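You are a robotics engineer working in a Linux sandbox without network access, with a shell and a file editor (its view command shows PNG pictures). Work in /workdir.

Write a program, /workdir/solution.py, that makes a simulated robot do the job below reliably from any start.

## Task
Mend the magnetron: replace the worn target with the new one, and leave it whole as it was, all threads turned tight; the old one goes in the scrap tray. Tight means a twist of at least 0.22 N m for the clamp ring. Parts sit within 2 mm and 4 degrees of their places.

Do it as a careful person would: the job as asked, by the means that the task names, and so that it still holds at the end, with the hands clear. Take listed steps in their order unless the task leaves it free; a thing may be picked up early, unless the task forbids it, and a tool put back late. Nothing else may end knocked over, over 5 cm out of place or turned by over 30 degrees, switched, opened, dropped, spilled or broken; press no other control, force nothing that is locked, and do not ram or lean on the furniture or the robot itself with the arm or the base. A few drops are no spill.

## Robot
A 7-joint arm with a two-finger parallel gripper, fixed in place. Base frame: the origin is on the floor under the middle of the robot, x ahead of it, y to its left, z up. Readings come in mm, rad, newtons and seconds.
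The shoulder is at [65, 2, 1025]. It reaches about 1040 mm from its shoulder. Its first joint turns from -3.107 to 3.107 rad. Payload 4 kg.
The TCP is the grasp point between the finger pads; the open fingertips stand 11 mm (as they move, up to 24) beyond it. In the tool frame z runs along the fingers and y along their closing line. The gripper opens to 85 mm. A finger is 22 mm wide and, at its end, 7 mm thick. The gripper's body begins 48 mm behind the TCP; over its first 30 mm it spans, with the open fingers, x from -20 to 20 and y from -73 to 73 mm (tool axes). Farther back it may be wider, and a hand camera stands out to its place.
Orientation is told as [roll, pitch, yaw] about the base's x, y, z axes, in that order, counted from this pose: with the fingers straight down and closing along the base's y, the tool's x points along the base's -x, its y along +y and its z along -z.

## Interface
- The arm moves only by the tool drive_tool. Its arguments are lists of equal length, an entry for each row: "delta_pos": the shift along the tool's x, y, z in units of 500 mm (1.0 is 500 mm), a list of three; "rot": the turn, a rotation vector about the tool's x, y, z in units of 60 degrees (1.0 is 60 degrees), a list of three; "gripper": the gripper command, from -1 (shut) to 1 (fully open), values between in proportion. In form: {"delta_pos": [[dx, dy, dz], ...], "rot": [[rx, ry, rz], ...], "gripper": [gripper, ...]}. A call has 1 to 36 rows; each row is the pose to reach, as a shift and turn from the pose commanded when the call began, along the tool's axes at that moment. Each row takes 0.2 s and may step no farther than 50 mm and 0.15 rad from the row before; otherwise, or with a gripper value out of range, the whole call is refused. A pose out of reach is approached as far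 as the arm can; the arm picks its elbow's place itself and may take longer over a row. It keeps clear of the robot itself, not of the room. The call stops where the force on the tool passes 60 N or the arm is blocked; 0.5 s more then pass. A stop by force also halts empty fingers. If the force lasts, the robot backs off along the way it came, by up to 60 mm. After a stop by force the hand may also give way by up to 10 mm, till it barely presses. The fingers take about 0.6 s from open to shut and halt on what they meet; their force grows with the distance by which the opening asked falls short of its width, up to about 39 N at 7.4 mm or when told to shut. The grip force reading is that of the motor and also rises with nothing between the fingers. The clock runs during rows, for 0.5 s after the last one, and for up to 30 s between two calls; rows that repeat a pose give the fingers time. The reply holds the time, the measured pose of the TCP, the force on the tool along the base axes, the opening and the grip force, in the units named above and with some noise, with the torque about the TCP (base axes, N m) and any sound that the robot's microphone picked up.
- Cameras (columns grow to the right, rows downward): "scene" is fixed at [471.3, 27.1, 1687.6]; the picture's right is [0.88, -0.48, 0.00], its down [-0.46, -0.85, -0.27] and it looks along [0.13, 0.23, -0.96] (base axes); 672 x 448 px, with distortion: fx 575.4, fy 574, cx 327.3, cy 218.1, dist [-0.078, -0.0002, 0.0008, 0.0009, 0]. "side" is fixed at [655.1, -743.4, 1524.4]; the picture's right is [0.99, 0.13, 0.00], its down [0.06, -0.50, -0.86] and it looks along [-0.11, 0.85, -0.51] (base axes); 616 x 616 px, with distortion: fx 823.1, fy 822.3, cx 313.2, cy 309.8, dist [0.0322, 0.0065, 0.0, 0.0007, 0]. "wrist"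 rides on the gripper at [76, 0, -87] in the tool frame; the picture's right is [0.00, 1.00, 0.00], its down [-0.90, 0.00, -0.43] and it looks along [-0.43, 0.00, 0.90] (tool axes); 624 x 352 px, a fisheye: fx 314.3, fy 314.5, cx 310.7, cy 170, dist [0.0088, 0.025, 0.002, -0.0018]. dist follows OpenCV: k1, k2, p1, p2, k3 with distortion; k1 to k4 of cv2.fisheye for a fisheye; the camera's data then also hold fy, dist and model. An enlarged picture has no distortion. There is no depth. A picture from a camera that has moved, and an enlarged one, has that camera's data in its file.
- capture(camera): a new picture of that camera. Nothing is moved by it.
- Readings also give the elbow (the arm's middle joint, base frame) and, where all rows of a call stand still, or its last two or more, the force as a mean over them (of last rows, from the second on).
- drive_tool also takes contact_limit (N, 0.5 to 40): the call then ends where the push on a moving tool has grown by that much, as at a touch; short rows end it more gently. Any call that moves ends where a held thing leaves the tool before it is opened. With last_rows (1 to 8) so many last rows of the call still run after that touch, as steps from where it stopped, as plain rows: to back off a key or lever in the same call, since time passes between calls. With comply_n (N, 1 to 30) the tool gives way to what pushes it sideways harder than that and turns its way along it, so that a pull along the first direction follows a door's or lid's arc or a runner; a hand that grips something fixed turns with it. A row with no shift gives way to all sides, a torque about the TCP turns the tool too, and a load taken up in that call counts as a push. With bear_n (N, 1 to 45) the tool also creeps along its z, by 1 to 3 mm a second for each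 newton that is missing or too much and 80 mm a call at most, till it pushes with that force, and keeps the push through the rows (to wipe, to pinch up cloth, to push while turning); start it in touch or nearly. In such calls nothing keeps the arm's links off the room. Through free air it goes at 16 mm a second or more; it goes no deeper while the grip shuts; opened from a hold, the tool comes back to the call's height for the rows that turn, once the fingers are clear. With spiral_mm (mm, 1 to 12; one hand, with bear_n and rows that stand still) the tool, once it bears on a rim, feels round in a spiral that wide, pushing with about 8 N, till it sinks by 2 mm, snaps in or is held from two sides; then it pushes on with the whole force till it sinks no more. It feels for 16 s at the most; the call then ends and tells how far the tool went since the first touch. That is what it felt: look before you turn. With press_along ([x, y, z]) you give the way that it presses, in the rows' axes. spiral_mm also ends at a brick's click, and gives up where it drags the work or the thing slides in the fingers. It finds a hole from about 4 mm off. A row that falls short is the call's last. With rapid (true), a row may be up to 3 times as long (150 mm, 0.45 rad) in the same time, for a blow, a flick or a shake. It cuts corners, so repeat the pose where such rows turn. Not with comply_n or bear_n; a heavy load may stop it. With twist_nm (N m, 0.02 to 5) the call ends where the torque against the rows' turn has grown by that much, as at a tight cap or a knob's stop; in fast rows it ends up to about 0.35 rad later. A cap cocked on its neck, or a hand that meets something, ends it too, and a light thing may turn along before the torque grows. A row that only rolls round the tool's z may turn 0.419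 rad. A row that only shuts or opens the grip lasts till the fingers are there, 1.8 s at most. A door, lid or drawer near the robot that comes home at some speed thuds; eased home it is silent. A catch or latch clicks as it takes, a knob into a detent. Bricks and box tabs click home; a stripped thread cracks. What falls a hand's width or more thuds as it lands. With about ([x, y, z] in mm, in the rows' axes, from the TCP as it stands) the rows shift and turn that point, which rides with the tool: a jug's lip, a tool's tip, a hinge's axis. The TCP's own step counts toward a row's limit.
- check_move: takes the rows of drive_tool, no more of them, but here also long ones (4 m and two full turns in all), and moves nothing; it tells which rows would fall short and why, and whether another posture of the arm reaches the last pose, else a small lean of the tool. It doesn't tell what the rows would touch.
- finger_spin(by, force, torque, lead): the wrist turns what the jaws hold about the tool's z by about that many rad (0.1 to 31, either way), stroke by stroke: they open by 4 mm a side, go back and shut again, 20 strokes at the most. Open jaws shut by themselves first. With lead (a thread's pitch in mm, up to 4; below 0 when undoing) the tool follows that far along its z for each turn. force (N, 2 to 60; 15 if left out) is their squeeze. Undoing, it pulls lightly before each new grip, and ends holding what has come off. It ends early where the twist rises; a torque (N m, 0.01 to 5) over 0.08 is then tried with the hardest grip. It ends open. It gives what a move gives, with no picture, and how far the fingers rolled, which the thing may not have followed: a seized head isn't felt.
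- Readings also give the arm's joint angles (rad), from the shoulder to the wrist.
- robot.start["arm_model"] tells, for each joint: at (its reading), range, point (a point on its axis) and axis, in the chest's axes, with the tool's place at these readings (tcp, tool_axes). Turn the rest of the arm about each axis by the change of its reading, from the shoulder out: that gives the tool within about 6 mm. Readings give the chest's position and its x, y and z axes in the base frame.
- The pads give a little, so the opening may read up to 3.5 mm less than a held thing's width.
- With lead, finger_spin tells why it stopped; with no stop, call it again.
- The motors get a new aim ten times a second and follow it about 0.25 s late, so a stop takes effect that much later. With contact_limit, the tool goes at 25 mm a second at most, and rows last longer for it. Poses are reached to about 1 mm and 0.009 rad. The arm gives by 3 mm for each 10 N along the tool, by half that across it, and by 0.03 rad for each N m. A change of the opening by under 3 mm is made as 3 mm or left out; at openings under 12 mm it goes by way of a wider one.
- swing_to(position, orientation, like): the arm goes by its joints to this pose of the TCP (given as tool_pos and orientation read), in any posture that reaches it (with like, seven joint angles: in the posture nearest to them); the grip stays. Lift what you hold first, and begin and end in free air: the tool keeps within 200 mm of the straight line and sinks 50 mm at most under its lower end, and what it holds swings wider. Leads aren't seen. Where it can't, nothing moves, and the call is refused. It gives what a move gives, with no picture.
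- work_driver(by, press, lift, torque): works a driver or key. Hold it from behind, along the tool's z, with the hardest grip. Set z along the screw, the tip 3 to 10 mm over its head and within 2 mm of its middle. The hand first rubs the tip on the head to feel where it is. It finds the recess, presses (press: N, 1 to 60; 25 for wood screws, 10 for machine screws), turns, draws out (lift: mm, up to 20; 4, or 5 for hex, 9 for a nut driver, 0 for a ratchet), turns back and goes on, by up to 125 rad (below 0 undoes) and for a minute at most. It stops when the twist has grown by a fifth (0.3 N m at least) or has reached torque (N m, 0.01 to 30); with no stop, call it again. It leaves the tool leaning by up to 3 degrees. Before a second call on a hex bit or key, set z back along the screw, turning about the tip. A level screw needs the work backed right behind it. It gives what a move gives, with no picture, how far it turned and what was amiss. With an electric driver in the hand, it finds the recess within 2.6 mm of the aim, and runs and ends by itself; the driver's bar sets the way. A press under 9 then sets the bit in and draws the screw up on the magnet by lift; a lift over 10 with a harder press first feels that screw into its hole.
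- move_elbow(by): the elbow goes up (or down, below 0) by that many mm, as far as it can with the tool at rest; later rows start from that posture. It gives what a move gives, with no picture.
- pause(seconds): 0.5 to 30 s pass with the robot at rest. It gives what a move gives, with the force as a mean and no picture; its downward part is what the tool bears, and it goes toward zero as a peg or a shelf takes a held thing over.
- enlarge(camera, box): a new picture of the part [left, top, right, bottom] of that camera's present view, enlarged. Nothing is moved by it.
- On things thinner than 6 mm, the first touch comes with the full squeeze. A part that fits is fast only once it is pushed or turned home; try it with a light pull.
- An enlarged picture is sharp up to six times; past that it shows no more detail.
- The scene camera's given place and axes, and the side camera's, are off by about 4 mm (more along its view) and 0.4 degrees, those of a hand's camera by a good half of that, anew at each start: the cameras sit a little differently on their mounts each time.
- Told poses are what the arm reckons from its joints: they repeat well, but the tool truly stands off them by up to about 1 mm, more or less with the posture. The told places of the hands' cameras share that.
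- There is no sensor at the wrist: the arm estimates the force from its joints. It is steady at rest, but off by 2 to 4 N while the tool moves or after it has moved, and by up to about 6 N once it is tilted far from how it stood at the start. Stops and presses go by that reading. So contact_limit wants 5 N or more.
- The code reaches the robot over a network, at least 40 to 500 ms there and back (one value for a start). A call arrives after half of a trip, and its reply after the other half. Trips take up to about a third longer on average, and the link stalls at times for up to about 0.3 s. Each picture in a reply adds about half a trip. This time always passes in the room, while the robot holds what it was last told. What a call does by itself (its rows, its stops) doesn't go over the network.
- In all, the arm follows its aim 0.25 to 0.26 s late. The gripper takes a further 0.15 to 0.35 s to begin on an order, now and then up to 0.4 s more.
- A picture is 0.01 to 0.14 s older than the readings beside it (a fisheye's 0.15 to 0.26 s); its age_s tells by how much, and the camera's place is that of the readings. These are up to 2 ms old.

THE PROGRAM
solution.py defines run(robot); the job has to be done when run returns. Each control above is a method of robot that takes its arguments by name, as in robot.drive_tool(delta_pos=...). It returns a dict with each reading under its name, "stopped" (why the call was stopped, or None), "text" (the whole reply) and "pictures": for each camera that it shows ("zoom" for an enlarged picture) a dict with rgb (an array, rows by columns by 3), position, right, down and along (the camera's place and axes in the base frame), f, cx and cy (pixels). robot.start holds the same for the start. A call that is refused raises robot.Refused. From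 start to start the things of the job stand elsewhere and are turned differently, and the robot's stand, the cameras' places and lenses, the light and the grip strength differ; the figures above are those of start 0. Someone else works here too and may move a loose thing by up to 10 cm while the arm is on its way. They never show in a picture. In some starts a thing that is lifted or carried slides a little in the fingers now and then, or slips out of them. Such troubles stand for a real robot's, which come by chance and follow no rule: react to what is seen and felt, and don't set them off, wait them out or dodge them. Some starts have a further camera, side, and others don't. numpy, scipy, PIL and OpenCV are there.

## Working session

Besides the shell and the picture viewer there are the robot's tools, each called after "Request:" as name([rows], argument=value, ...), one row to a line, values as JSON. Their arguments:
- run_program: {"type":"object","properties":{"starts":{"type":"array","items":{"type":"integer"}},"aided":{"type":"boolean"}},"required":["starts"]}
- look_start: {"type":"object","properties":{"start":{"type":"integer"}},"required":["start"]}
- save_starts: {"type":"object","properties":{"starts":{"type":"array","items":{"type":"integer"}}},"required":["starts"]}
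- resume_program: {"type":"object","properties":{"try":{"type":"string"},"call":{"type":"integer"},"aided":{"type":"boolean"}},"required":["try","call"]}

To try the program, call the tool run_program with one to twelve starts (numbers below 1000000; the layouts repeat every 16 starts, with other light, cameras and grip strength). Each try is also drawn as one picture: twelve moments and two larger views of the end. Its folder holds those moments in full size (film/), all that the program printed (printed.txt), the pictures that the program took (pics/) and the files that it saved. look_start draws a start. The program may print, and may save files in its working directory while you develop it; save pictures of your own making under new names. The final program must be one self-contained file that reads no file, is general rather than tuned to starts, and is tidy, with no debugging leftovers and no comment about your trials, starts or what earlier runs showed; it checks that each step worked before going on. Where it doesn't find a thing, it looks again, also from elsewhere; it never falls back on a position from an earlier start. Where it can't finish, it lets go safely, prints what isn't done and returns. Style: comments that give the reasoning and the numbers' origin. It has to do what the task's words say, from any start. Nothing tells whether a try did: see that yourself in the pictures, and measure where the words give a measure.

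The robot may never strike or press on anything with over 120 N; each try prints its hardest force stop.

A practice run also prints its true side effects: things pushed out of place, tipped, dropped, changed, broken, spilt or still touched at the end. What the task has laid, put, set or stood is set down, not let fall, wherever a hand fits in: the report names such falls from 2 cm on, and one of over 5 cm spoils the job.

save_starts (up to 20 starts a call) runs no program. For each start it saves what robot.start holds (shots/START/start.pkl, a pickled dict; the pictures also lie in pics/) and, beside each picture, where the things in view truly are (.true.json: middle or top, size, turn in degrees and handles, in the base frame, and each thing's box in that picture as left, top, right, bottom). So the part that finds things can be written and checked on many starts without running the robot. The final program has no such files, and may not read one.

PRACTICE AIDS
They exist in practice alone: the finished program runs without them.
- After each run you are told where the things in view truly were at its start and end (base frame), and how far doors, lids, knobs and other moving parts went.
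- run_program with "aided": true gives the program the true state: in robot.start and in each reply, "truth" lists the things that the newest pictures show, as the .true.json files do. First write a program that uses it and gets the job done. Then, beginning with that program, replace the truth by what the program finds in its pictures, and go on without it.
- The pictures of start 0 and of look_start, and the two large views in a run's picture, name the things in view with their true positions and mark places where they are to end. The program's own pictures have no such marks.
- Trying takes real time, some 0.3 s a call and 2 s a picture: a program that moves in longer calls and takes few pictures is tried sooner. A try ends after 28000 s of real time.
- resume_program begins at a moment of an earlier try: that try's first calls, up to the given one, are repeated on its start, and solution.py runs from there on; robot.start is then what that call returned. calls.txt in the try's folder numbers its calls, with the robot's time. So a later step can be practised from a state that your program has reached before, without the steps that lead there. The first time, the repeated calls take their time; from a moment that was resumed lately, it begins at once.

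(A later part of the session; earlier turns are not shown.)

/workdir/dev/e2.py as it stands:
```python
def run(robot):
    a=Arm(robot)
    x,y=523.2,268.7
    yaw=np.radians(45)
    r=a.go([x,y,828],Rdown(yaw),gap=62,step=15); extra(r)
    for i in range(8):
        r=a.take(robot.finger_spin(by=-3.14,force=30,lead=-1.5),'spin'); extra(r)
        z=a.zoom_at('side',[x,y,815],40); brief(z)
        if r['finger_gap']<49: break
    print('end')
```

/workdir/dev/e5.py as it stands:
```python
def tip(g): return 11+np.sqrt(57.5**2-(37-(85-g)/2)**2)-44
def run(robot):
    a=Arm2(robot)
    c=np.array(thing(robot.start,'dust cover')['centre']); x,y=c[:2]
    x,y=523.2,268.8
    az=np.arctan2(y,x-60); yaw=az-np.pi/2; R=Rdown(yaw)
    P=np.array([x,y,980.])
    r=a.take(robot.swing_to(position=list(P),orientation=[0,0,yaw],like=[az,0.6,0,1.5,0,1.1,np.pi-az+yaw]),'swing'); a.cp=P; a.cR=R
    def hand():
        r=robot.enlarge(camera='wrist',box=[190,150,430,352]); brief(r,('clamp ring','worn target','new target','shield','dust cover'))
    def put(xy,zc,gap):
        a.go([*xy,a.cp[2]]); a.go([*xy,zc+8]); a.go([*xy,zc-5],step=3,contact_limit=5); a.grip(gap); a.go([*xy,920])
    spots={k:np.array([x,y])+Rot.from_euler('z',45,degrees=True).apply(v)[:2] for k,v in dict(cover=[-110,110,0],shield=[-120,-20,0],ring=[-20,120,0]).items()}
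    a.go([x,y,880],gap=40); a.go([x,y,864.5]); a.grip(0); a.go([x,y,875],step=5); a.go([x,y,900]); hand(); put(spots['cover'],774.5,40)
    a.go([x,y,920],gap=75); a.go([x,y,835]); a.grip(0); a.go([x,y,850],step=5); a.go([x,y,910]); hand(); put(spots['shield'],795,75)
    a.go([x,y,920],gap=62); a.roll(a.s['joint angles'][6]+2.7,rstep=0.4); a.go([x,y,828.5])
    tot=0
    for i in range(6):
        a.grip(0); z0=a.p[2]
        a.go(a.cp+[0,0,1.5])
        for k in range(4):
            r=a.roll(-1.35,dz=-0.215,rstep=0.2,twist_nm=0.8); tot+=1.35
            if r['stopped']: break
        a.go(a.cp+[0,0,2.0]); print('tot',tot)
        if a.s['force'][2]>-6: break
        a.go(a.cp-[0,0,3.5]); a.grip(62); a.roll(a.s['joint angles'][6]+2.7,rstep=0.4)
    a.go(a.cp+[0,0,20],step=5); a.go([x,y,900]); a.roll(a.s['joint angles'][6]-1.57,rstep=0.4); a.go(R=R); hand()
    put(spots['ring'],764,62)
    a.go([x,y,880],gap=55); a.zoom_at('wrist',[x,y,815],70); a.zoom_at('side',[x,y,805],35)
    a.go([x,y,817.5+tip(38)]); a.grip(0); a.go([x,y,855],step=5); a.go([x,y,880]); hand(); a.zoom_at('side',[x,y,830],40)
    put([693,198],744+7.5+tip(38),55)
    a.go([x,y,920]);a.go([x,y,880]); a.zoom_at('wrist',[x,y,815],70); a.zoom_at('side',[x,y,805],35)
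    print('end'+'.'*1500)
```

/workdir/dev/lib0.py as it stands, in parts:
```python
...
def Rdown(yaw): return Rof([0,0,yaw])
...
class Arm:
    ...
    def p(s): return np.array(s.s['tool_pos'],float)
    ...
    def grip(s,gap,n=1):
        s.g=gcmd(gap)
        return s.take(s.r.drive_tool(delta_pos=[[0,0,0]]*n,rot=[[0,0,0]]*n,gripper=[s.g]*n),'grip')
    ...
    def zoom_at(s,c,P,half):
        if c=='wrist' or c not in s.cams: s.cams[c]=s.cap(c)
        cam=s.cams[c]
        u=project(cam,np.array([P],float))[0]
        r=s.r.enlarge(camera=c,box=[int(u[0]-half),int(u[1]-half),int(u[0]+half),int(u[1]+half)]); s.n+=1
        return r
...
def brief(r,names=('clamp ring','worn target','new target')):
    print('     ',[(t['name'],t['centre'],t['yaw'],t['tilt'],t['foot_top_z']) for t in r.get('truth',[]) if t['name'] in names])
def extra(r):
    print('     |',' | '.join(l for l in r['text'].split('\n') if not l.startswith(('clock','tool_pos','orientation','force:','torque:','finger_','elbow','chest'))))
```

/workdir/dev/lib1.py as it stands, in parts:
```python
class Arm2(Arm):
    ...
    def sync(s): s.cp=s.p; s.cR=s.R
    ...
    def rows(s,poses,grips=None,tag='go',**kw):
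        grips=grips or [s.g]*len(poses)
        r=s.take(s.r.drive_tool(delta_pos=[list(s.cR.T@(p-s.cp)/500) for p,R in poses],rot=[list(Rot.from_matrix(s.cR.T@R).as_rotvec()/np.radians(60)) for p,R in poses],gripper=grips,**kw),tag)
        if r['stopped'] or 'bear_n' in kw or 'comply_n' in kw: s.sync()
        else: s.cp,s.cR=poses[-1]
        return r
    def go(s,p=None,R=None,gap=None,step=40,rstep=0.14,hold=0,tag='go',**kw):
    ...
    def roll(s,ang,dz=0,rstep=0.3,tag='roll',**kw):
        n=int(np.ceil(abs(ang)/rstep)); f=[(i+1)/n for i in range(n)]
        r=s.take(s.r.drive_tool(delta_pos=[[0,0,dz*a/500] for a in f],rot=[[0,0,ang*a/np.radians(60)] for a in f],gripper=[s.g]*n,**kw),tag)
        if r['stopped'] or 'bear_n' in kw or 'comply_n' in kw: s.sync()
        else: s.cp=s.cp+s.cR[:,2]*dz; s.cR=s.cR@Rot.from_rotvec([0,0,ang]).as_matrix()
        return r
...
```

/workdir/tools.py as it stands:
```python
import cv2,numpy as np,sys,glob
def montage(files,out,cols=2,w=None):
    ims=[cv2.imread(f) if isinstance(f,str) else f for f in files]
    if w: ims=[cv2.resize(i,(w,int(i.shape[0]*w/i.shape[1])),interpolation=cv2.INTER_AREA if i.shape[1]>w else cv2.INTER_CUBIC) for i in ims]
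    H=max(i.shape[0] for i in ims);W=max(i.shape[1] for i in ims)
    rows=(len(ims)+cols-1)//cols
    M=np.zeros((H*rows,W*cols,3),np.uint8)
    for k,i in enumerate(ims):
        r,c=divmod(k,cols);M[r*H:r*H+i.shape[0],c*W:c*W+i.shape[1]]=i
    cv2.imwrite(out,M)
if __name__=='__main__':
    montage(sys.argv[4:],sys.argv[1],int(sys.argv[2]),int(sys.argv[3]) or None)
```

Request:
run_program(starts=[0], aided=true)

```text
start 0: the program ran to its end; ended at 121 s after 83 calls; force stops 0; side effects: none; picture: runs/008_start0/film.png
truly, at the start (base frame, mm): new target middle [576.0, 332.0, 747.0], turned 24.0 degrees; shield middle [523.0, 269.0, 808.0], turned -45.0 degrees; dust cover middle [523.0, 269.0, 842.0], turned -45.0 degrees; scrap tray top [693.0, 198.0, 744.0], turned -45.0 degrees
truly, at the end (base frame, mm): new target middle [576.0, 332.0, 747.0], turned 24.0 degrees; clamp ring middle [523.0, 269.0, 818.0], turned -179.0 degrees; shield middle [452.0, 170.0, 767.0], turned -43.0 degrees; dust cover middle [368.0, 269.0, 752.0], turned -45.0 degrees; worn target middle [523.0, 269.0, 817.0], turned -45.0 degrees; scrap tray top [692.0, 198.0, 744.0], turned -44.0 degrees; scrap tray middle [692.0, 198.0, 750.0], turned -44.0 degrees; magnetron leaflet middle [712.0, 435.0, 873.0], turned -42.0 degrees; white specimen carton inner wall middle [224.0, 490.0, 741.0], turned to 0.0 degrees (shut 90.0, open 0.0); white specimen carton wall top middle [205.0, 509.0, 741.0], turned to 0.0 degrees (shut 90.0, open 0.0); white specimen carton right front ear middle [261.0, 602.0, 741.0], turned to -0.0 degrees (shut 90.0, open 0.0); white specimen carton front wall middle [185.0, 529.0, 741.0], turned to -0.0 degrees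 (shut 90.0, open 0.0)
truly, parts that move: white specimen carton inner wall turns from 90 (shut) to 0 (open) degrees: 0 at the start, 0 to 0 on the way, 0 at the end; white specimen carton wall top turns from 90 (shut) to 0 (open) degrees: 0 at the start, 0 to 0 on the way, 0 at the end; white specimen carton right front ear turns from 90 (shut) to 0 (open) degrees: -0 at the start, -0 to -0 on the way, -0 at the end; white specimen carton front wall turns from 90 (shut) to 0 (open) degrees: -0 at the start, -0 to -0 on the way, -0 at the end; white specimen carton left front ear turns from 90 (shut) to 0 (open) degrees: -0 at the start, -0 to -0 on the way, -0 at the end; white specimen carton left side turns from 90 (shut) to 0 (open) degrees: -0 at the start, -0 to -0 on the way, -0 at the end; white specimen carton right side turns from 90 (shut) to 0 (open) degrees: -0 at the start, -0 to -0 on the way, -0 at the end
.0, 829.0]), ('shield', [452.0, 170.0, 767.0], -43.0, 0, [740.0, 795.0]), ('dust cover', [368.0, 269.0, 752.0], -45.0, 0, [740.0, 764.0]), ('worn target', [523.0, 269.0, 817.0], -45.0, 0, [810.0, 824.0])]
70 go t 110.0 [693.5, 198.5, 881.9] [-0.002, 0.003, -1.047] F [1.9, 0.8, -1.6] T [0.02, 0.26, -0.15] g 0.0 31.2  
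71 go t 111.9 [693.6, 198.0, 783.1] [-0.002, 0.003, -1.047] F [0.8, 1.0, 1.1] T [0.0, 0.08, 0.02] g 0.0 31.1  
72 go t 113.5 [693.0, 197.5, 769.2] [-0.004, 0.005, -1.047] F [-0.4, -0.6, 1.6] T [0.17, 0.03, 0.08] g 0.0 31.1  
73 grip t 115.1 [693.5, 197.6, 770.8] [-0.004, 0.003, -1.047] F [-0.6, -2.0, 4.4] T [0.28, 0.07, -0.02] g 54.5 0.0  
74 go t 117.3 [693.3, 198.1, 919.6] [-0.004, 0.003, -1.047] F [1.6, -0.9, -0.2] T [0.2, 0.43, 0.0] g 54.8 0.0  
75 go t 118.9 [522.8, 268.4, 919.4] [0.0, 0.001, -1.047] F [1.6, -0.6, 0.4] T [0.13, 0.32, 0.01] g 54.8 0.1  
76 go t 120.4 [522.9, 269.1, 879.6] [-0.004, 0.003, -1.047] F [0.8, -1.0, 1.5] T [0.18, 0.08, 0.07] g 54.8 0.1  
end............................................................................................................................................................................................................................................................................................................................................................................................................................................................................................................................................................................................................................................................................................................................................................................................................................................................................................................................................................................................................................................................................................................................................................................................................................................................................................................................................................................................................................................................................................................................................................
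```

```bash
cd /workdir; d=$(ls -d runs/* | tail -1); echo $d; sed -n '26,100p' $d/printed.txt | grep -v "^      \[" | cut -c1-150 | head -48; f=($(ls $d/pics/*zoom*.png)); python3 tools.py tmp/a.png 3 500 ${f[@]}
```

```text
runs/008_start0
24 go t 37.8 [522.8, 269.1, 827.9] [0.0, 0.0, 0.936] F [1.4, -1.8, -1.3] T [0.4, 0.42, 0.07] g 62.5 0.0  
25 grip t 39.5 [523.0, 269.0, 828.4] [0.0, 0.0, 0.93] F [1.0, -1.1, -1.9] T [0.03, -0.34, -0.17] g 48.0 38.3  
26 go t 40.3 [523.0, 269.0, 828.3] [0.0, 0.0, 0.928] F [2.8, -1.5, -3.6] T [0.57, 0.77, -0.03] g 48.0 38.8  
27 roll t 42.3 [522.6, 269.0, 828.6] [0.002, 0.002, 2.283] F [-2.3, 1.6, -1.6] T [-0.32, 0.36, 0.15] g 48.0 38.8  
28 roll t 44.3 [522.6, 268.6, 828.9] [0.002, -0.002, -2.649] F [-0.9, -0.4, 0.3] T [0.03, 0.04, 0.01] g 48.0 38.5  
29 roll t 46.3 [523.1, 268.8, 829.3] [0.0, -0.005, -1.3] F [1.3, 1.0, -1.6] T [-0.12, 0.83, -0.04] g 48.0 38.2  
30 roll t 48.3 [523.4, 269.0, 829.6] [-0.002, -0.002, 0.054] F [0.7, -1.0, -2.5] T [0.66, 0.16, 0.06] g 48.0 38.0  
31 go t 49.1 [523.4, 269.0, 829.6] [0.0, -0.002, 0.051] F [2.0, -0.2, -6.9] T [-0.03, -0.01, 0.06] g 48.0 38.5  
tot 5.4
32 go t 49.9 [523.4, 269.0, 829.7] [0.0, -0.002, 0.051] F [-0.7, -3.7, 0.5] T [0.99, 0.19, 0.03] g 48.0 38.8  
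33 grip t 51.1 [523.5, 268.8, 829.8] [0.0, -0.002, 0.051] F [0.6, -2.1, 0.3] T [0.37, 0.13, 0.15] g 62.5 0.0  
34 roll t 56.8 [523.1, 268.9, 829.0] [-0.004, 0.0, 0.783] F [0.6, -0.9, -0.9] T [0.27, 0.1, 0.0] g 62.5 0.0  
35 grip t 58.5 [523.0, 268.8, 829.1] [-0.002, 0.0, 0.793] F [-0.2, -0.1, -0.8] T [0.01, -0.05, 0.03] g 48.0 38.8  
36 go t 59.5 [523.1, 268.8, 829.1] [-0.002, 0.0, 0.793] F [1.7, 0.0, -3.4] T [0.15, 0.32, 0.05] g 48.0 38.3  
37 roll t 61.5 [523.2, 268.8, 829.4] [0.0, 0.003, 2.141] F [-1.9, -1.5, -0.4] T [0.23, 0.19, -0.01] g 48.0 38.8  
38 roll t 63.5 [523.2, 268.8, 829.6] [0.0, 0.004, -2.792] F [1.4, -2.4, -3.1] T [0.38, 0.1, 0.06] g 48.0 38.3  
39 roll t 65.5 [523.1, 268.9, 829.9] [0.002, 0.0, -1.444] F [3.4, 0.0, -1.6] T [0.12, 0.78, -0.07] g 48.0 38.7  
40 roll t 67.5 [522.9, 268.8, 830.1] [0.0, -0.003, -0.094] F [1.7, -1.8, -3.0] T [0.19, 0.48, -0.1] g 48.0 38.0  
41 go t 68.3 [522.9, 268.8, 830.1] [0.0, -0.003, -0.094] F [2.6, -1.5, -9.8] T [0.7, 0.11, -0.03] g 48.0 37.9  
tot 10.799999999999999
42 go t 69.1 [522.9, 268.8, 830.1] [0.0, -0.003, -0.094] F [0.1, -3.1, -1.0] T [0.85, 0.09, -0.04] g 48.0 38.9  
43 grip t 70.3 [522.8, 269.1, 830.1] [0.0, -0.003, -0.094] F [1.7, -1.5, -0.5] T [0.38, 0.27, -0.13] g 62.5 0.1  
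44 roll t 75.9 [522.8, 268.8, 829.4] [-0.004, 0.002, 0.747] F [-0.1, -0.6, 2.2] T [0.24, 0.12, -0.09] g 62.5 0.0  
45 grip t 77.6 [523.6, 269.2, 830.2] [-0.004, 0.004, 0.749] F [-0.5, 0.5, 1.3] T [-0.06, 0.22, 0.11] g 48.0 38.1  
46 go t 78.4 [523.6, 269.2, 830.2] [-0.004, 0.004, 0.747] F [0.6, -0.3, -1.2] T [0.27, 0.23, 0.12] g 48.0 38.9  
47 roll t 80.4 [522.8, 269.4, 830.3] [-0.002, 0.002, 2.099] F [-1.4, 0.3, -1.1] T [-0.21, 0.66, -0.02] g 48.0 38.7  
48 roll t 82.4 [522.6, 268.5, 830.5] [0.0, -0.001, -2.835] F [-2.8, -1.7, 0.1] T [0.38, 0.21, -0.08] g 48.0 39.0  
49 roll t 84.4 [523.1, 268.1, 830.7] [0.0, -0.002, -1.48] F [-2.8, -0.8, -1.0] T [0.12, 0.06, -0.16] g 48.0 38.8  
50 roll t 86.4 [523.5, 268.7, 831.1] [0.0, -0.002, -0.135] F [-0.2, 0.4, -0.3] T [0.11, 0.14, -0.12] g 48.0 38.7  
51 go t 87.2 [523.5, 268.7, 831.1] [0.0, -0.002, -0.136] F [1.2, 0.8, -4.9] T [0.13, 0.15, -0.09] g 48.0 38.3  
tot 16.2
52 go t 88.6 [521.7, 268.9, 839.3] [-0.005, 0.005, -0.138] F [5.3, 3.1, -27.6] T [0.34, 0.15, -0.21] g 46.8 35.1  
53 go t 90.0 [531.8, 270.9, 918.1] [0.021, -0.035, -0.138] F [1.5, -1.6, -2.7] T [0.52, 0.27, 0.18] g 0.0 30.9 stopped in row 2: the held thing left t
54 roll t 91.6 [531.5, 271.4, 917.9] [0.04, 0.005, -1.258] F [1.3, -1.2, -1.4] T [0.25, 0.18, 0.02] g 0.0 31.5  
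55 go t 92.7 [531.5, 270.6, 917.8] [-0.003, -0.002, -1.043] F [1.5, -2.4, 0.1] T [0.59, 0.42, -0.1] g 0.0 31.4  
56 go t 94.4 [423.8, 339.7, 918.6] [-0.002, -0.002, -1.043] F [1.0, -0.2, -0.2] T [0.18, 0.12, -0.05] g 0.0 31.1  
57 go t 95.9 [423.1, 339.0, 771.7] [-0.003, 0.0, -1.046] F [1.1, -0.4, -1.4] T [0.11, 0.2, 0.01] g 0.0 31.6  
58 go t 97.6 [423.5, 340.0, 763.7] [-0.004, 0.0, -1.044] F [1.1, -0.4, 0.7] T [0.17, 0.36, -0.05] g 0.0 31.6 stopped in row 5: the force on the tool c
59 grip t 99.0 [423.6, 340.0, 763.9] [-0.002, 0.0, -1.045] F [1.0, -1.0, 0.8] T [0.23, 0.28, -0.02] g 62.0 0.0  
60 go t 100.5 [423.8, 339.3, 920.4] [-0.002, 0.0, -1.044] F [2.1, -0.5, 0.1] T [0.23, 0.51, -0.01] g 62.0 0.0  
61 go t 102.1 [523.4, 267.8, 880.1] [-0.003, 0.0, -1.046] F [1.1, 0.7, -0.4] T [-0.15, 0.27, 0.05] g 54.8 0.1  
65 go t 103.4 [522.7, 267.1, 840.4] [-0.003, 0.0, -1.046] F [0.9, 0.0, 0.4] T [0.05, 0.22, -0.04] g 54.8 0.0  
66 grip t 105.1 [523.2, 268.4, 840.5] [-0.002, 0.0, -1.046] F [2.9, 1.9, 0.3] T [0.07, 0.26, 0.01] g 48.0 38.3  
67 go t 106.3 [523.1, 268.4, 840.6] [-0.005, -0.002, -1.046] F [10.3, 5.0, -24.2] T [0.2, 0.11, -0.02] g 48.0 38.6  
68 go t 107.3 [523.4, 267.1, 880.7] [-0.002, 0.003, -1.047] F [1.8, 0.6, 1.9] T [0.0, 0.29, -0.02] g 12.0 3.0 stopped in row 1: the held thing left th
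70 go t 110.0 [693.5, 198.5, 881.9] [-0.002, 0.003, -1.047] F [1.9, 0.8, -1.6] T [0.02, 0.26, -0.15] g 0.0 31.2  
71 go t 111.9 [693.6, 198.0, 783.1] [-0.002, 0.003, -1.047] F [0.8, 1.0, 1.1] T [0.0, 0.08, 0.02] g 0.0 31.1  
72 go t 113.5 [693.0, 197.5, 769.2] [-0.004, 0.005, -1.047] F [-0.4, -0.6, 1.6] T [0.17, 0.03, 0.08] g 0.0 31.1  
```

View /workdir/tmp/a.png

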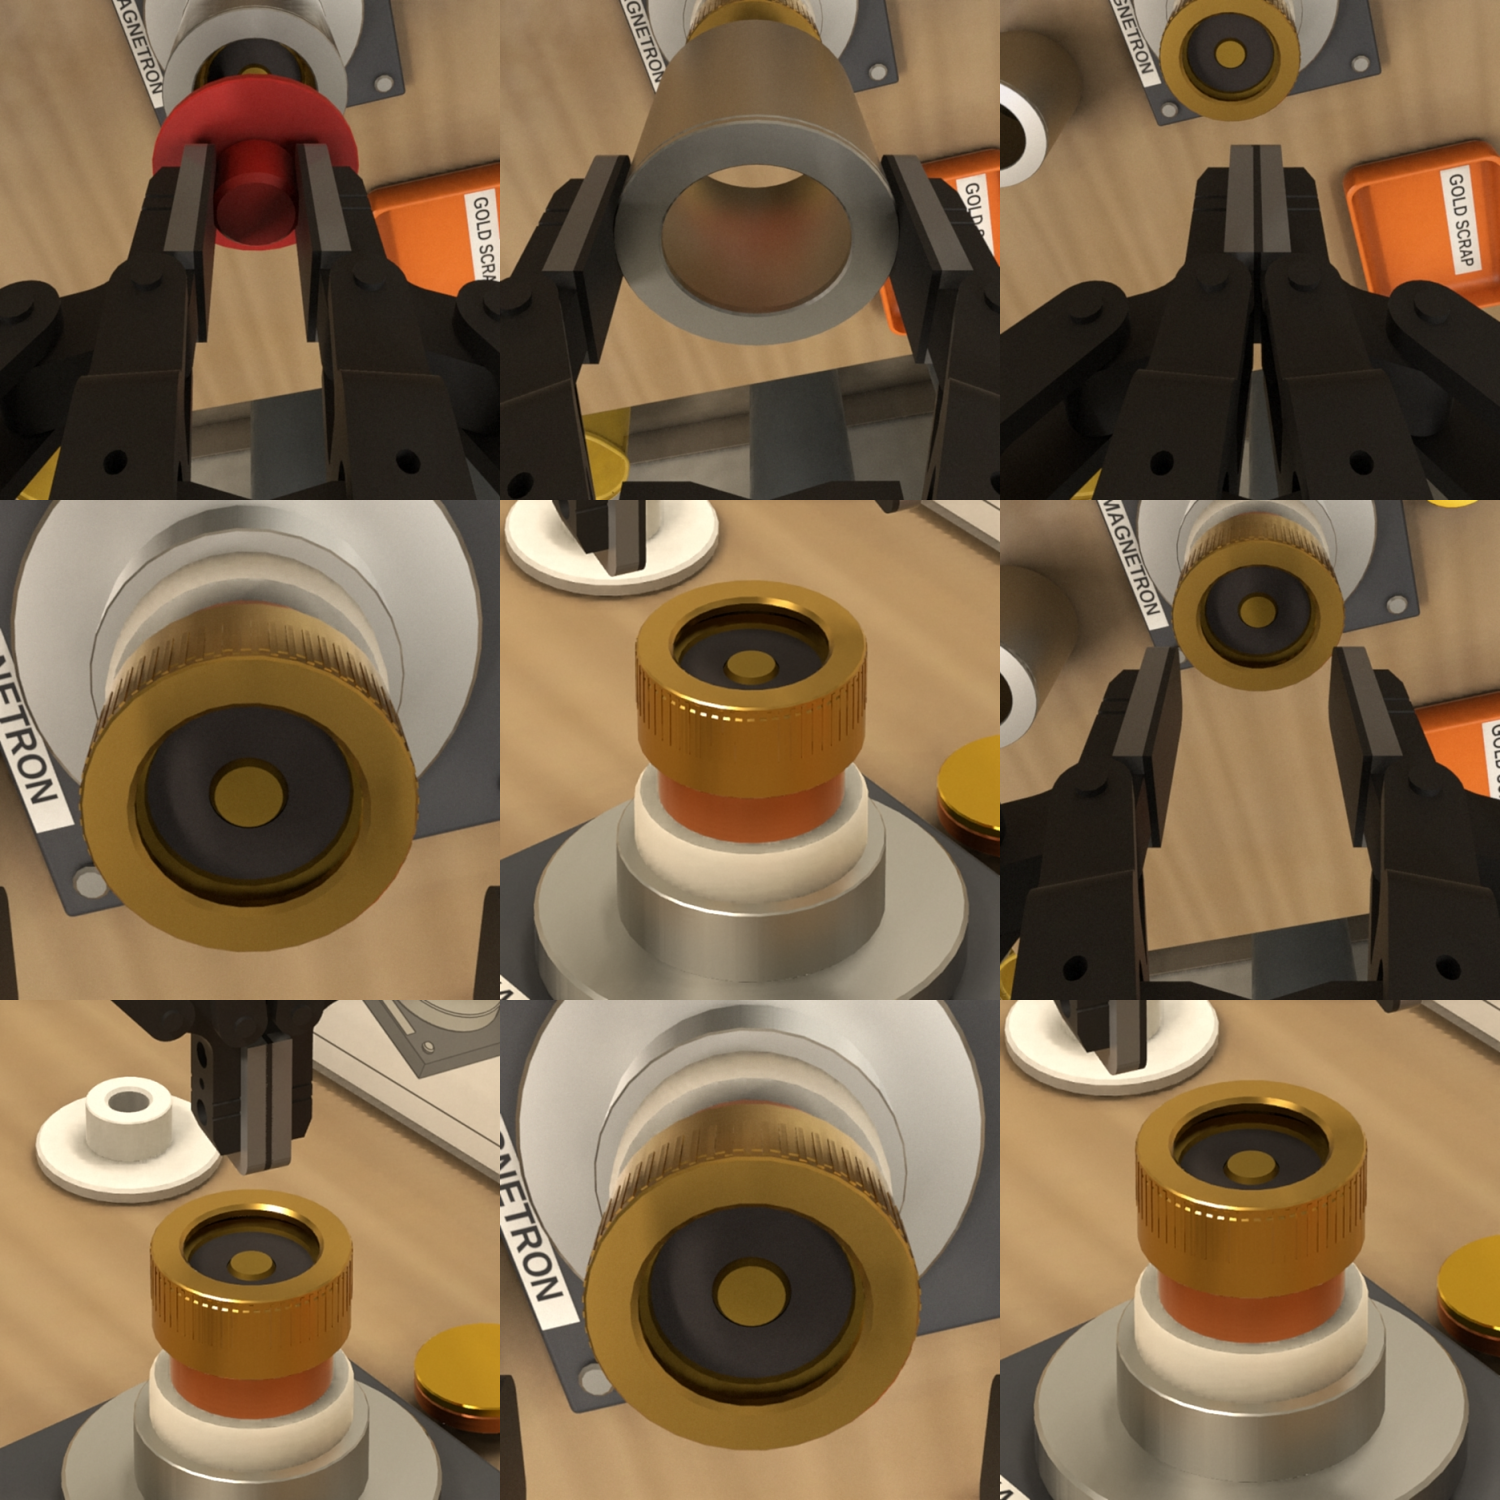

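```bash
cd /workdir; python3 - <<'EOF'
s=open('dev/e5.py').read()
s=s.replace("""        a.go(a.cp+[0,0,1.5])
        for k in range(4):
            r=a.roll(-1.35,dz=-0.215,rstep=0.2,twist_nm=0.8); tot+=1.35
            if r['stopped']: break
        a.go(a.cp+[0,0,2.0]); print('tot',tot)
        if a.s['force'][2]>-6: break
        a.go(a.cp-[0,0,3.5]); a.grip(62)""","""        a.go([a.cp[0],a.cp[1],z0+3.5]); free=False
        for k in range(4):
            z1=a.p[2]
            r=a.roll(-1.35,dz=-0.215,rstep=0.2,twist_nm=0.8); tot+=1.35
            if a.p[2]-z1>1.5: free=True; break
            if r['stopped']: break
        print('tot',tot)
        if free: break
        a.go(a.cp-[0,0,3.5]); a.grip(62)""")
s=s.replace("    print('end'+'.'*1500)","    print('end')")
s=s.replace("def run(robot):","def run(robot):\n  try: job(robot)\n  finally: print(' '*1600)\ndef job(robot):")
open('dev/e5.py','w').write(s)
EOF
cat dev/lib0.py dev/lib1.py dev/e5.py > solution.py
```

```text
(no output)
```

Request:
run_program(starts=[0], aided=true)

```text
start 0: the program ran to its end; ended at 134 s after 87 calls; force stops 0; side effects: none; picture: runs/009_start0/film.png
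truly, at the start (base frame, mm): new target middle [576.0, 332.0, 747.0], turned 24.0 degrees; shield middle [523.0, 269.0, 808.0], turned -45.0 degrees; dust cover middle [523.0, 269.0, 842.0], turned -45.0 degrees; scrap tray top [693.0, 198.0, 744.0], turned -45.0 degrees
truly, at the end (base frame, mm): new target middle [576.0, 332.0, 747.0], turned 24.0 degrees; clamp ring middle [424.0, 339.0, 751.0], turned 62.0 degrees; shield middle [453.0, 170.0, 767.0], turned -45.0 degrees; dust cover middle [368.0, 268.0, 752.0], turned -45.0 degrees; worn target middle [694.0, 198.0, 751.0], turned -45.0 degrees; scrap tray top [693.0, 198.0, 744.0], turned -45.0 degrees; scrap tray middle [693.0, 198.0, 750.0], turned -45.0 degrees; magnetron leaflet middle [712.0, 435.0, 873.0], turned -42.0 degrees; white specimen carton inner wall middle [224.0, 490.0, 741.0], turned to 0.0 degrees (shut 90.0, open 0.0); white specimen carton wall top middle [205.0, 509.0, 741.0], turned to 0.0 degrees (shut 90.0, open 0.0); white specimen carton right front ear middle [261.0, 602.0, 741.0], turned to -0.0 degrees (shut 90.0, open 0.0); white specimen carton front wall middle [185.0, 529.0, 741.0], turned to -0.0 degrees (shut 90.0, open 0.0)
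truly, parts that move: white specimen carton inner wall turns from 90 (shut) to 0 (open) degrees: 0 at the start, 0 to 0 on the way, 0 at the end; white specimen carton wall top turns from 90 (shut) to 0 (open) degrees: 0 at the start, 0 to 0 on the way, 0 at the end; white specimen carton right front ear turns from 90 (shut) to 0 (open) degrees: -0 at the start, -0 to -0 on the way, -0 at the end; white specimen carton front wall turns from 90 (shut) to 0 (open) degrees: -0 at the start, -0 to -0 on the way, -0 at the end; white specimen carton left front ear turns from 90 (shut) to 0 (open) degrees: -0 at the start, -0 to -0 on the way, -0 at the end; white specimen carton left side turns from 90 (shut) to 0 (open) degrees: -0 at the start, -0 to -0 on the way, -0 at the end; white specimen carton right side turns from 90 (shut) to 0 (open) degrees: -0 at the start, -0 to -0 on the way, -0 at the end
7.0], -45.0, 0, [850.0, 864.0])]
74 go t 124.9 [693.3, 198.0, 880.0] [0.0, 0.004, -1.044] F [2.1, -1.4, 0.1] T [0.36, 0.38, -0.07] g 37.5 39.1  
75 go t 126.3 [693.2, 198.4, 783.2] [0.0, 0.0, -1.044] F [1.4, 0.6, -0.2] T [-0.06, 0.2, -0.03] g 37.5 38.7  
76 go t 128.1 [693.7, 198.1, 775.3] [0.0, 0.0, -1.044] F [3.4, 1.2, 1.2] T [-0.08, 0.48, 0.13] g 37.5 39.4 stopped in row 5: the force on the tool changed by as much as was asked; the commanded pos 
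77 grip t 129.5 [693.7, 198.2, 775.3] [0.0, 0.0, -1.044] F [3.5, 0.8, 1.1] T [-0.01, 0.48, 0.12] g 55.5 0.1  
78 go t 130.9 [691.6, 197.9, 920.3] [0.002, 0.0, -1.044] F [1.7, -0.2, 0.2] T [0.06, 0.23, 0.02] g 55.5 0.0  
79 go t 132.5 [521.6, 268.7, 919.9] [0.003, -0.004, -1.045] F [1.2, -2.4, 0.1] T [0.57, 0.18, 0.06] g 55.5 0.0  
80 go t 133.3 [521.7, 268.7, 878.7] [0.0, 0.0, -1.046] F [2.3, -0.7, -0.7] T [0.27, 0.45, 0.1] g 55.5 0.1  
end
```

```bash
cd /workdir; d=$(ls -d runs/* | tail -1); echo $d; cat $d/printed.txt | grep -v "^      \[" | sed -n '52,82p' | cut -c1-150 ; f=($(ls $d/pics/*zoom*.png)); python3 tools.py tmp/a.png 3 500 ${f[@]:2:4} ${f[@]:7:2}; tail -1 $d/calls.txt
```

```text
runs/009_start0
49 go t 88.7 [522.8, 268.7, 830.7] [0.002, 0.0, -0.134] F [-0.8, -2.3, -2.2] T [0.29, 0.2, -0.02] g 48.0 38.3  
50 grip t 89.9 [523.0, 269.0, 830.6] [0.002, 0.0, -0.134] F [1.1, -0.9, 0.3] T [0.26, 0.2, 0.02] g 62.5 0.1  
51 roll t 95.5 [522.3, 269.2, 829.8] [-0.003, 0.002, 0.71] F [2.3, -0.1, -1.1] T [0.07, 0.37, 0.09] g 62.5 0.0  
52 grip t 97.4 [522.6, 268.8, 829.9] [-0.003, 0.002, 0.717] F [2.4, 0.1, -2.5] T [0.06, 0.36, 0.06] g 47.2 38.2  
53 go t 98.2 [522.6, 268.8, 830.0] [-0.003, 0.004, 0.717] F [3.7, 0.6, -9.8] T [0.06, 0.33, 0.06] g 47.2 38.5  
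54 roll t 100.2 [523.1, 268.6, 830.4] [-0.004, 0.001, 2.065] F [3.8, -1.0, -6.9] T [0.12, 0.41, -0.06] g 47.2 38.6  
55 roll t 102.2 [523.0, 269.2, 833.7] [0.0, 0.003, -2.866] F [3.4, 0.2, -0.3] T [0.09, 0.57, -0.02] g 47.2 38.8  
tot 18.900000000000002
56 go t 103.6 [522.9, 268.9, 854.1] [0.0, 0.003, -2.868] F [2.1, 0.1, -0.6] T [0.02, 0.33, -0.18] g 47.2 38.2  
57 go t 104.6 [522.6, 268.1, 900.3] [0.0, 0.003, -2.869] F [2.1, -3.1, -0.1] T [0.46, 0.18, -0.02] g 47.2 38.4  
58 roll t 106.1 [523.0, 269.3, 900.0] [0.002, -0.002, -1.644] F [2.2, -0.2, -0.5] T [0.08, 0.39, 0.03] g 47.2 38.3  
59 go t 107.7 [522.7, 269.5, 899.5] [0.005, -0.003, -1.044] F [0.1, 0.0, -1.5] T [-0.05, 0.05, -0.06] g 47.2 38.4  
60 go t 109.3 [423.9, 339.5, 899.1] [0.005, -0.003, -1.046] F [1.9, 0.1, -1.1] T [0.22, 0.36, -0.01] g 47.2 38.1  
61 go t 110.7 [424.1, 340.0, 770.9] [0.003, 0.0, -1.044] F [2.4, 0.4, 0.3] T [-0.18, 0.39, 0.02] g 47.2 38.5  
62 go t 112.2 [423.9, 339.3, 763.6] [0.002, 0.0, -1.044] F [0.7, 1.1, 2.3] T [-0.12, 0.13, 0.17] g 47.2 38.6 stopped in row 5: the force on the tool c
63 grip t 113.4 [423.9, 339.3, 763.6] [0.002, 0.0, -1.044] F [0.8, 1.0, 2.1] T [-0.11, 0.13, 0.16] g 62.5 0.0  
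64 go t 115.6 [423.7, 340.4, 919.5] [0.002, 0.0, -1.044] F [0.8, -1.8, 2.9] T [0.41, 0.24, -0.06] g 62.5 0.1  
65 go t 117.7 [522.8, 270.3, 881.7] [0.003, 0.0, -1.044] F [1.7, -2.2, 0.4] T [0.33, 0.29, 0.04] g 55.5 0.2  
69 go t 119.8 [523.9, 268.9, 841.4] [0.002, 0.0, -1.044] F [2.0, -1.1, 1.7] T [0.24, 0.24, 0.06] g 55.5 0.0  
70 grip t 121.0 [523.4, 268.8, 841.4] [0.002, 0.0, -1.044] F [1.4, -2.0, 2.3] T [0.41, 0.28, 0.05] g 37.5 39.0  
71 go t 122.2 [523.4, 269.0, 855.9] [0.002, 0.0, -1.044] F [1.7, -1.4, 0.5] T [0.28, 0.22, 0.06] g 37.5 38.7  
72 go t 123.0 [523.1, 268.7, 881.0] [0.002, 0.0, -1.044] F [1.6, -1.5, -1.8] T [0.34, 0.4, 0.06] g 37.5 38.7  
74 go t 124.9 [693.3, 198.0, 880.0] [0.0, 0.004, -1.044] F [2.1, -1.4, 0.1] T [0.36, 0.38, -0.07] g 37.5 39.1  
75 go t 126.3 [693.2, 198.4, 783.2] [0.0, 0.0, -1.044] F [1.4, 0.6, -0.2] T [-0.06, 0.2, -0.03] g 37.5 38.7  
76 go t 128.1 [693.7, 198.1, 775.3] [0.0, 0.0, -1.044] F [3.4, 1.2, 1.2] T [-0.08, 0.48, 0.13] g 37.5 39.4 stopped in row 5: the force on the tool cha
77 grip t 129.5 [693.7, 198.2, 775.3] [0.0, 0.0, -1.044] F [3.5, 0.8, 1.1] T [-0.01, 0.48, 0.12] g 55.5 0.1  
78 go t 130.9 [691.6, 197.9, 920.3] [0.002, 0.0, -1.044] F [1.7, -0.2, 0.2] T [0.06, 0.23, 0.02] g 55.5 0.0  
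79 go t 132.5 [521.6, 268.7, 919.9] [0.003, -0.004, -1.045] F [1.2, -2.4, 0.1] T [0.57, 0.18, 0.06] g 55.5 0.0  
80 go t 133.3 [521.7, 268.7, 878.7] [0.0, 0.0, -1.046] F [2.3, -0.7, -0.7] T [0.27, 0.45, 0.1] g 55.5 0.1  
end
                                                                                                                                                      
87 133.7 s enlarge
```

View /workdir/tmp/a.png

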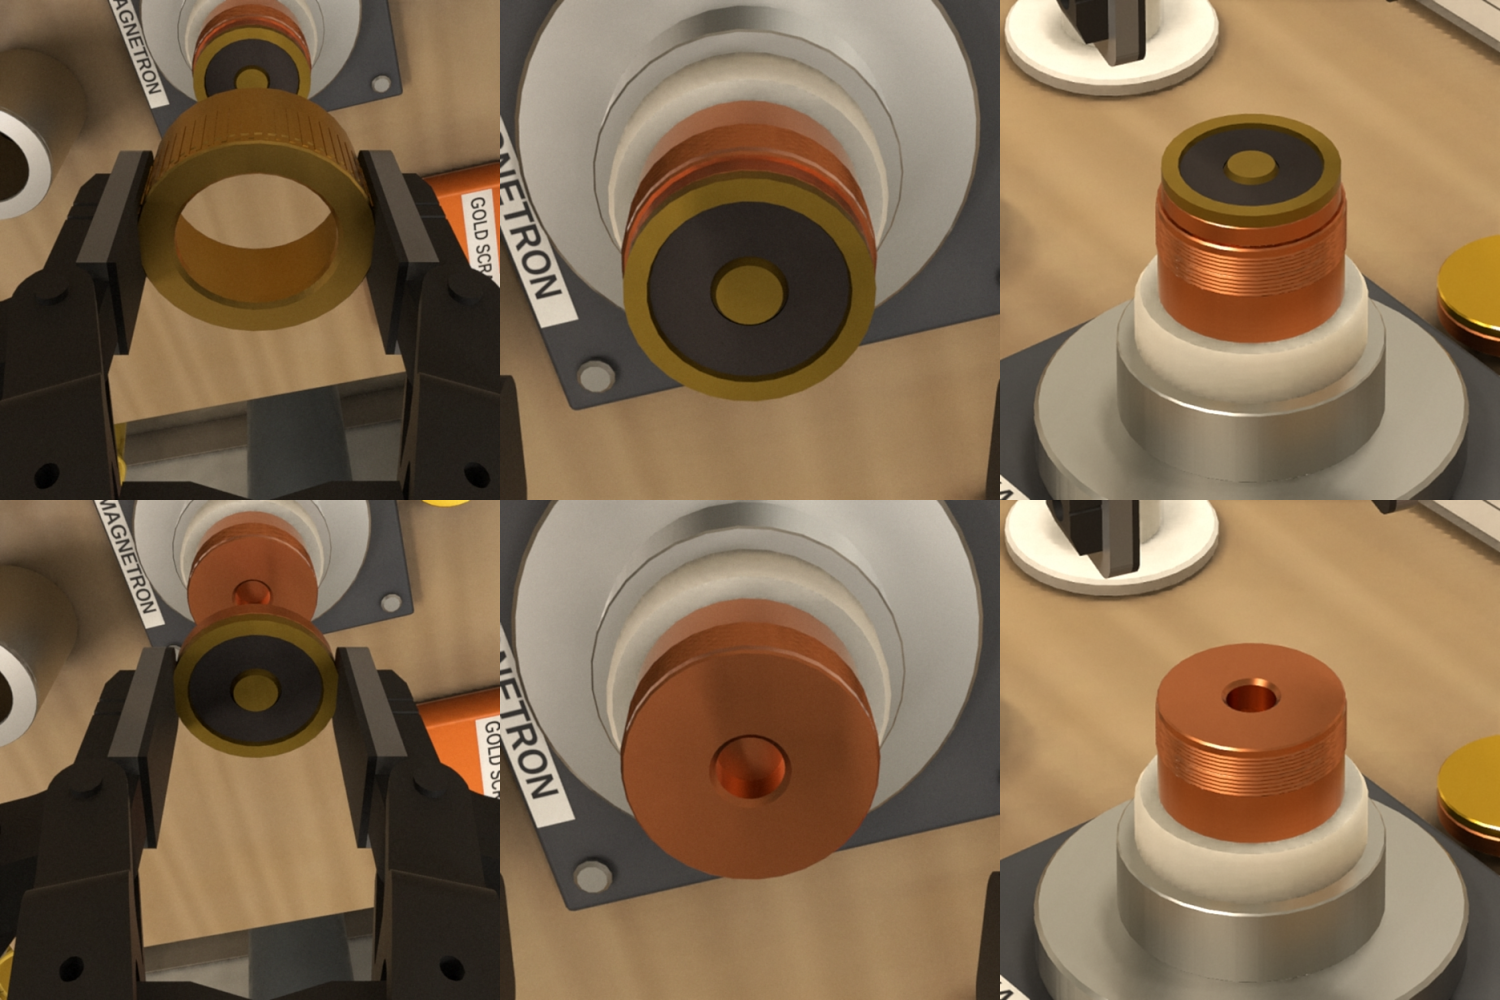

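```bash
cd /workdir; python3 - <<'EOF'
s=open('dev/lib1.py').read()
s=s.replace("""        if r['stopped'] or 'bear_n' in kw or 'comply_n' in kw: s.sync()
        else: s.cp,s.cR=poses[-1]""","""        if 'bear_n' in kw or 'comply_n' in kw: s.sync()
        elif r['stopped']:
            d=poses[-1][0]-s.cp; n=np.linalg.norm(d)
            if n>0.1: s.cp=s.cp+d/n*((s.p-s.cp)@d/n)
            else: s.sync()
        else: s.cp,s.cR=poses[-1]""")
s=s.replace("""        if r['stopped'] or 'bear_n' in kw or 'comply_n' in kw: s.sync()
        else: s.cp=s.cp+s.cR[:,2]*dz""","""        if r['stopped'] or 'bear_n' in kw or 'comply_n' in kw:
            s.cp=np.array([s.cp[0],s.cp[1],s.p[2]]); s.cR=Rdown(s.s['orientation'][2])
        else: s.cp=s.cp+s.cR[:,2]*dz""")
s+='''
    def fine(s,p,R=None,**kw):
        r=s.go(p,R,**kw)
        for i in range(3):
            e=s.p-np.array(p)
            if np.abs(e).max()<0.45: break
            s.cp=s.cp+0.7*e; r=s.go(p,R,tag='fine')
        return r
'''
open('dev/lib1.py','w').write(s)
EOF
cat > dev/e6.py <<'EOF'
def tip(g): return 11+np.sqrt(57.5**2-(37-(85-g)/2)**2)-44
def run(robot):
  try: job(robot)
  finally: print(' '*1600)
def job(robot):
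    a=Arm2(robot)
    x,y=523.2,268.8
    az=np.arctan2(y,x-60); yaw=az-np.pi/2; R=Rdown(yaw)
    def hand():
        r=robot.enlarge(camera='wrist',box=[190,150,430,352]); brief(r,('clamp ring','new target','shield','dust cover'))
    Rt=Rdown(np.radians(-130))
    a.go([576,332,900],Rt,gap=55); a.fine([576,332,830],Rt); a.zoom_at('wrist',[576,332,750],60); a.go([576,332,747.5+tip(38)],step=15); a.grip(0)
    a.go([576,332,880]); a.go([x,y,880],R); hand(); a.fine([x,y,850],R)
    a.go([x,y,835],step=2,contact_limit=5); a.grip(55); a.go([x,y,880]); hand()
    a.go([424,339,880],gap=62); a.fine([424,339,800]); a.go([424,339,764]); a.grip(0); a.go([424,339,880]); a.go([x,y,880]); a.roll(a.s['joint angles'][6]-2.7,rstep=0.4); a.fine([x,y,855]); hand()
    r=a.go([x,y,820],step=2,contact_limit=6); hand()
    for i in range(6):
        a.go(a.cp-[0,0,2])
        for k in range(4):
            r=a.roll(1.35,dz=0.215,rstep=0.1,twist_nm=0.35)
            if r['stopped']: break
        hand()
        if r['stopped']: break
        a.go(a.cp+[0,0,2]); a.grip(62); a.roll(a.s['joint angles'][6]-2.7,rstep=0.4); a.grip(0)
    extra(r)
    for k in range(10):
        r=a.roll(0.02,tag='creep'); 
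        if abs(r['torque'][2])>1: break
    hand()
    print('end')
EOF
cat dev/lib0.py dev/lib1.py dev/e6.py > solution.py
```

```text
(no output)
```

Request:
resume_program(try="runs/009_start0", call=87, aided=true)

```text
start 0: the program ran to its end; ended at 259 s after 77 calls; force stops 0; side effects: head ring is still touched; picture: runs/010_start0/film.png
truly, at the start (base frame, mm): new target middle [576.0, 332.0, 747.0], turned 24.0 degrees; shield middle [523.0, 269.0, 808.0], turned -45.0 degrees; dust cover middle [523.0, 269.0, 842.0], turned -45.0 degrees; scrap tray top [693.0, 198.0, 744.0], turned -45.0 degrees
truly, at the end (base frame, mm): new target middle [523.0, 269.0, 817.0], turned 95.0 degrees; clamp ring middle [523.0, 269.0, 815.0], turned 119.0 degrees; shield middle [453.0, 170.0, 767.0], turned -45.0 degrees; dust cover middle [368.0, 268.0, 752.0], turned -45.0 degrees; worn target middle [694.0, 198.0, 751.0], turned -45.0 degrees; scrap tray top [693.0, 198.0, 744.0], turned -45.0 degrees; scrap tray middle [693.0, 198.0, 750.0], turned -45.0 degrees; magnetron leaflet middle [712.0, 435.0, 873.0], turned -42.0 degrees; white specimen carton inner wall middle [224.0, 490.0, 741.0], turned to 0.0 degrees (shut 90.0, open 0.0); white specimen carton wall top middle [205.0, 509.0, 741.0], turned to 0.0 degrees (shut 90.0, open 0.0); white specimen carton right front ear middle [261.0, 602.0, 741.0], turned to -0.0 degrees (shut 90.0, open 0.0); white specimen carton front wall middle [185.0, 529.0, 741.0], turned to -0.0 degrees (shut 90.0, open 0.0)
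truly, parts that move: white specimen carton inner wall turns from 90 (shut) to 0 (open) degrees: 0 at the start, 0 to 0 on the way, 0 at the end; white specimen carton wall top turns from 90 (shut) to 0 (open) degrees: 0 at the start, 0 to 0 on the way, 0 at the end; white specimen carton right front ear turns from 90 (shut) to 0 (open) degrees: -0 at the start, -0 to -0 on the way, -0 at the end; white specimen carton front wall turns from 90 (shut) to 0 (open) degrees: -0 at the start, -0 to -0 on the way, -0 at the end; white specimen carton left front ear turns from 90 (shut) to 0 (open) degrees: -0 at the start, -0 to -0 on the way, -0 at the end; white specimen carton left side turns from 90 (shut) to 0 (open) degrees: -0 at the start, -0 to -0 on the way, -0 at the end; white specimen carton right side turns from 90 (shut) to 0 (open) degrees: -0 at the start, -0 to -0 on the way, -0 at the end
6, -1.0] T [-0.69, -0.14, 0.36] g 46.8 38.5  
64 creep t 255.7 [522.7, 268.6, 828.6] [0.0, -0.002, -2.592] F [1.2, -0.2, -1.1] T [0.4, 0.11, 0.71] g 46.8 38.3  
65 creep t 256.5 [522.7, 268.6, 828.5] [0.001, -0.004, -2.609] F [0.7, 0.8, -0.5] T [-0.09, -0.21, 0.74] g 46.8 38.2  
66 creep t 257.3 [522.7, 268.7, 828.5] [0.002, -0.003, -2.628] F [0.6, 1.8, -1.2] T [-0.63, -0.23, 0.6] g 46.8 38.4  
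67 creep t 258.1 [522.7, 268.7, 828.5] [0.002, -0.006, -2.648] F [1.5, 0.0, -1.1] T [0.18, 0.09, 0.93] g 46.8 38.2  
68 creep t 258.9 [522.7, 268.7, 828.4] [0.002, -0.005, -2.664] F [1.7, 1.1, -0.6] T [-0.63, 0.09, 0.74] g 46.8 38.5  
      [('new target', [523.0, 269.0, 817.0], 95.0, 0, [810.0, 824.0]), ('clamp ring', [523.0, 269.0, 815.0], 119.0, 0, [804.0, 827.0]), ('shield', [453.0, 170.0, 767.0], -45.0, 0, [740.0, 795.0]), ('dust cover', [368.0, 268.0, 752.0], -45.0, 0, [740.0, 764.0])]
end
```

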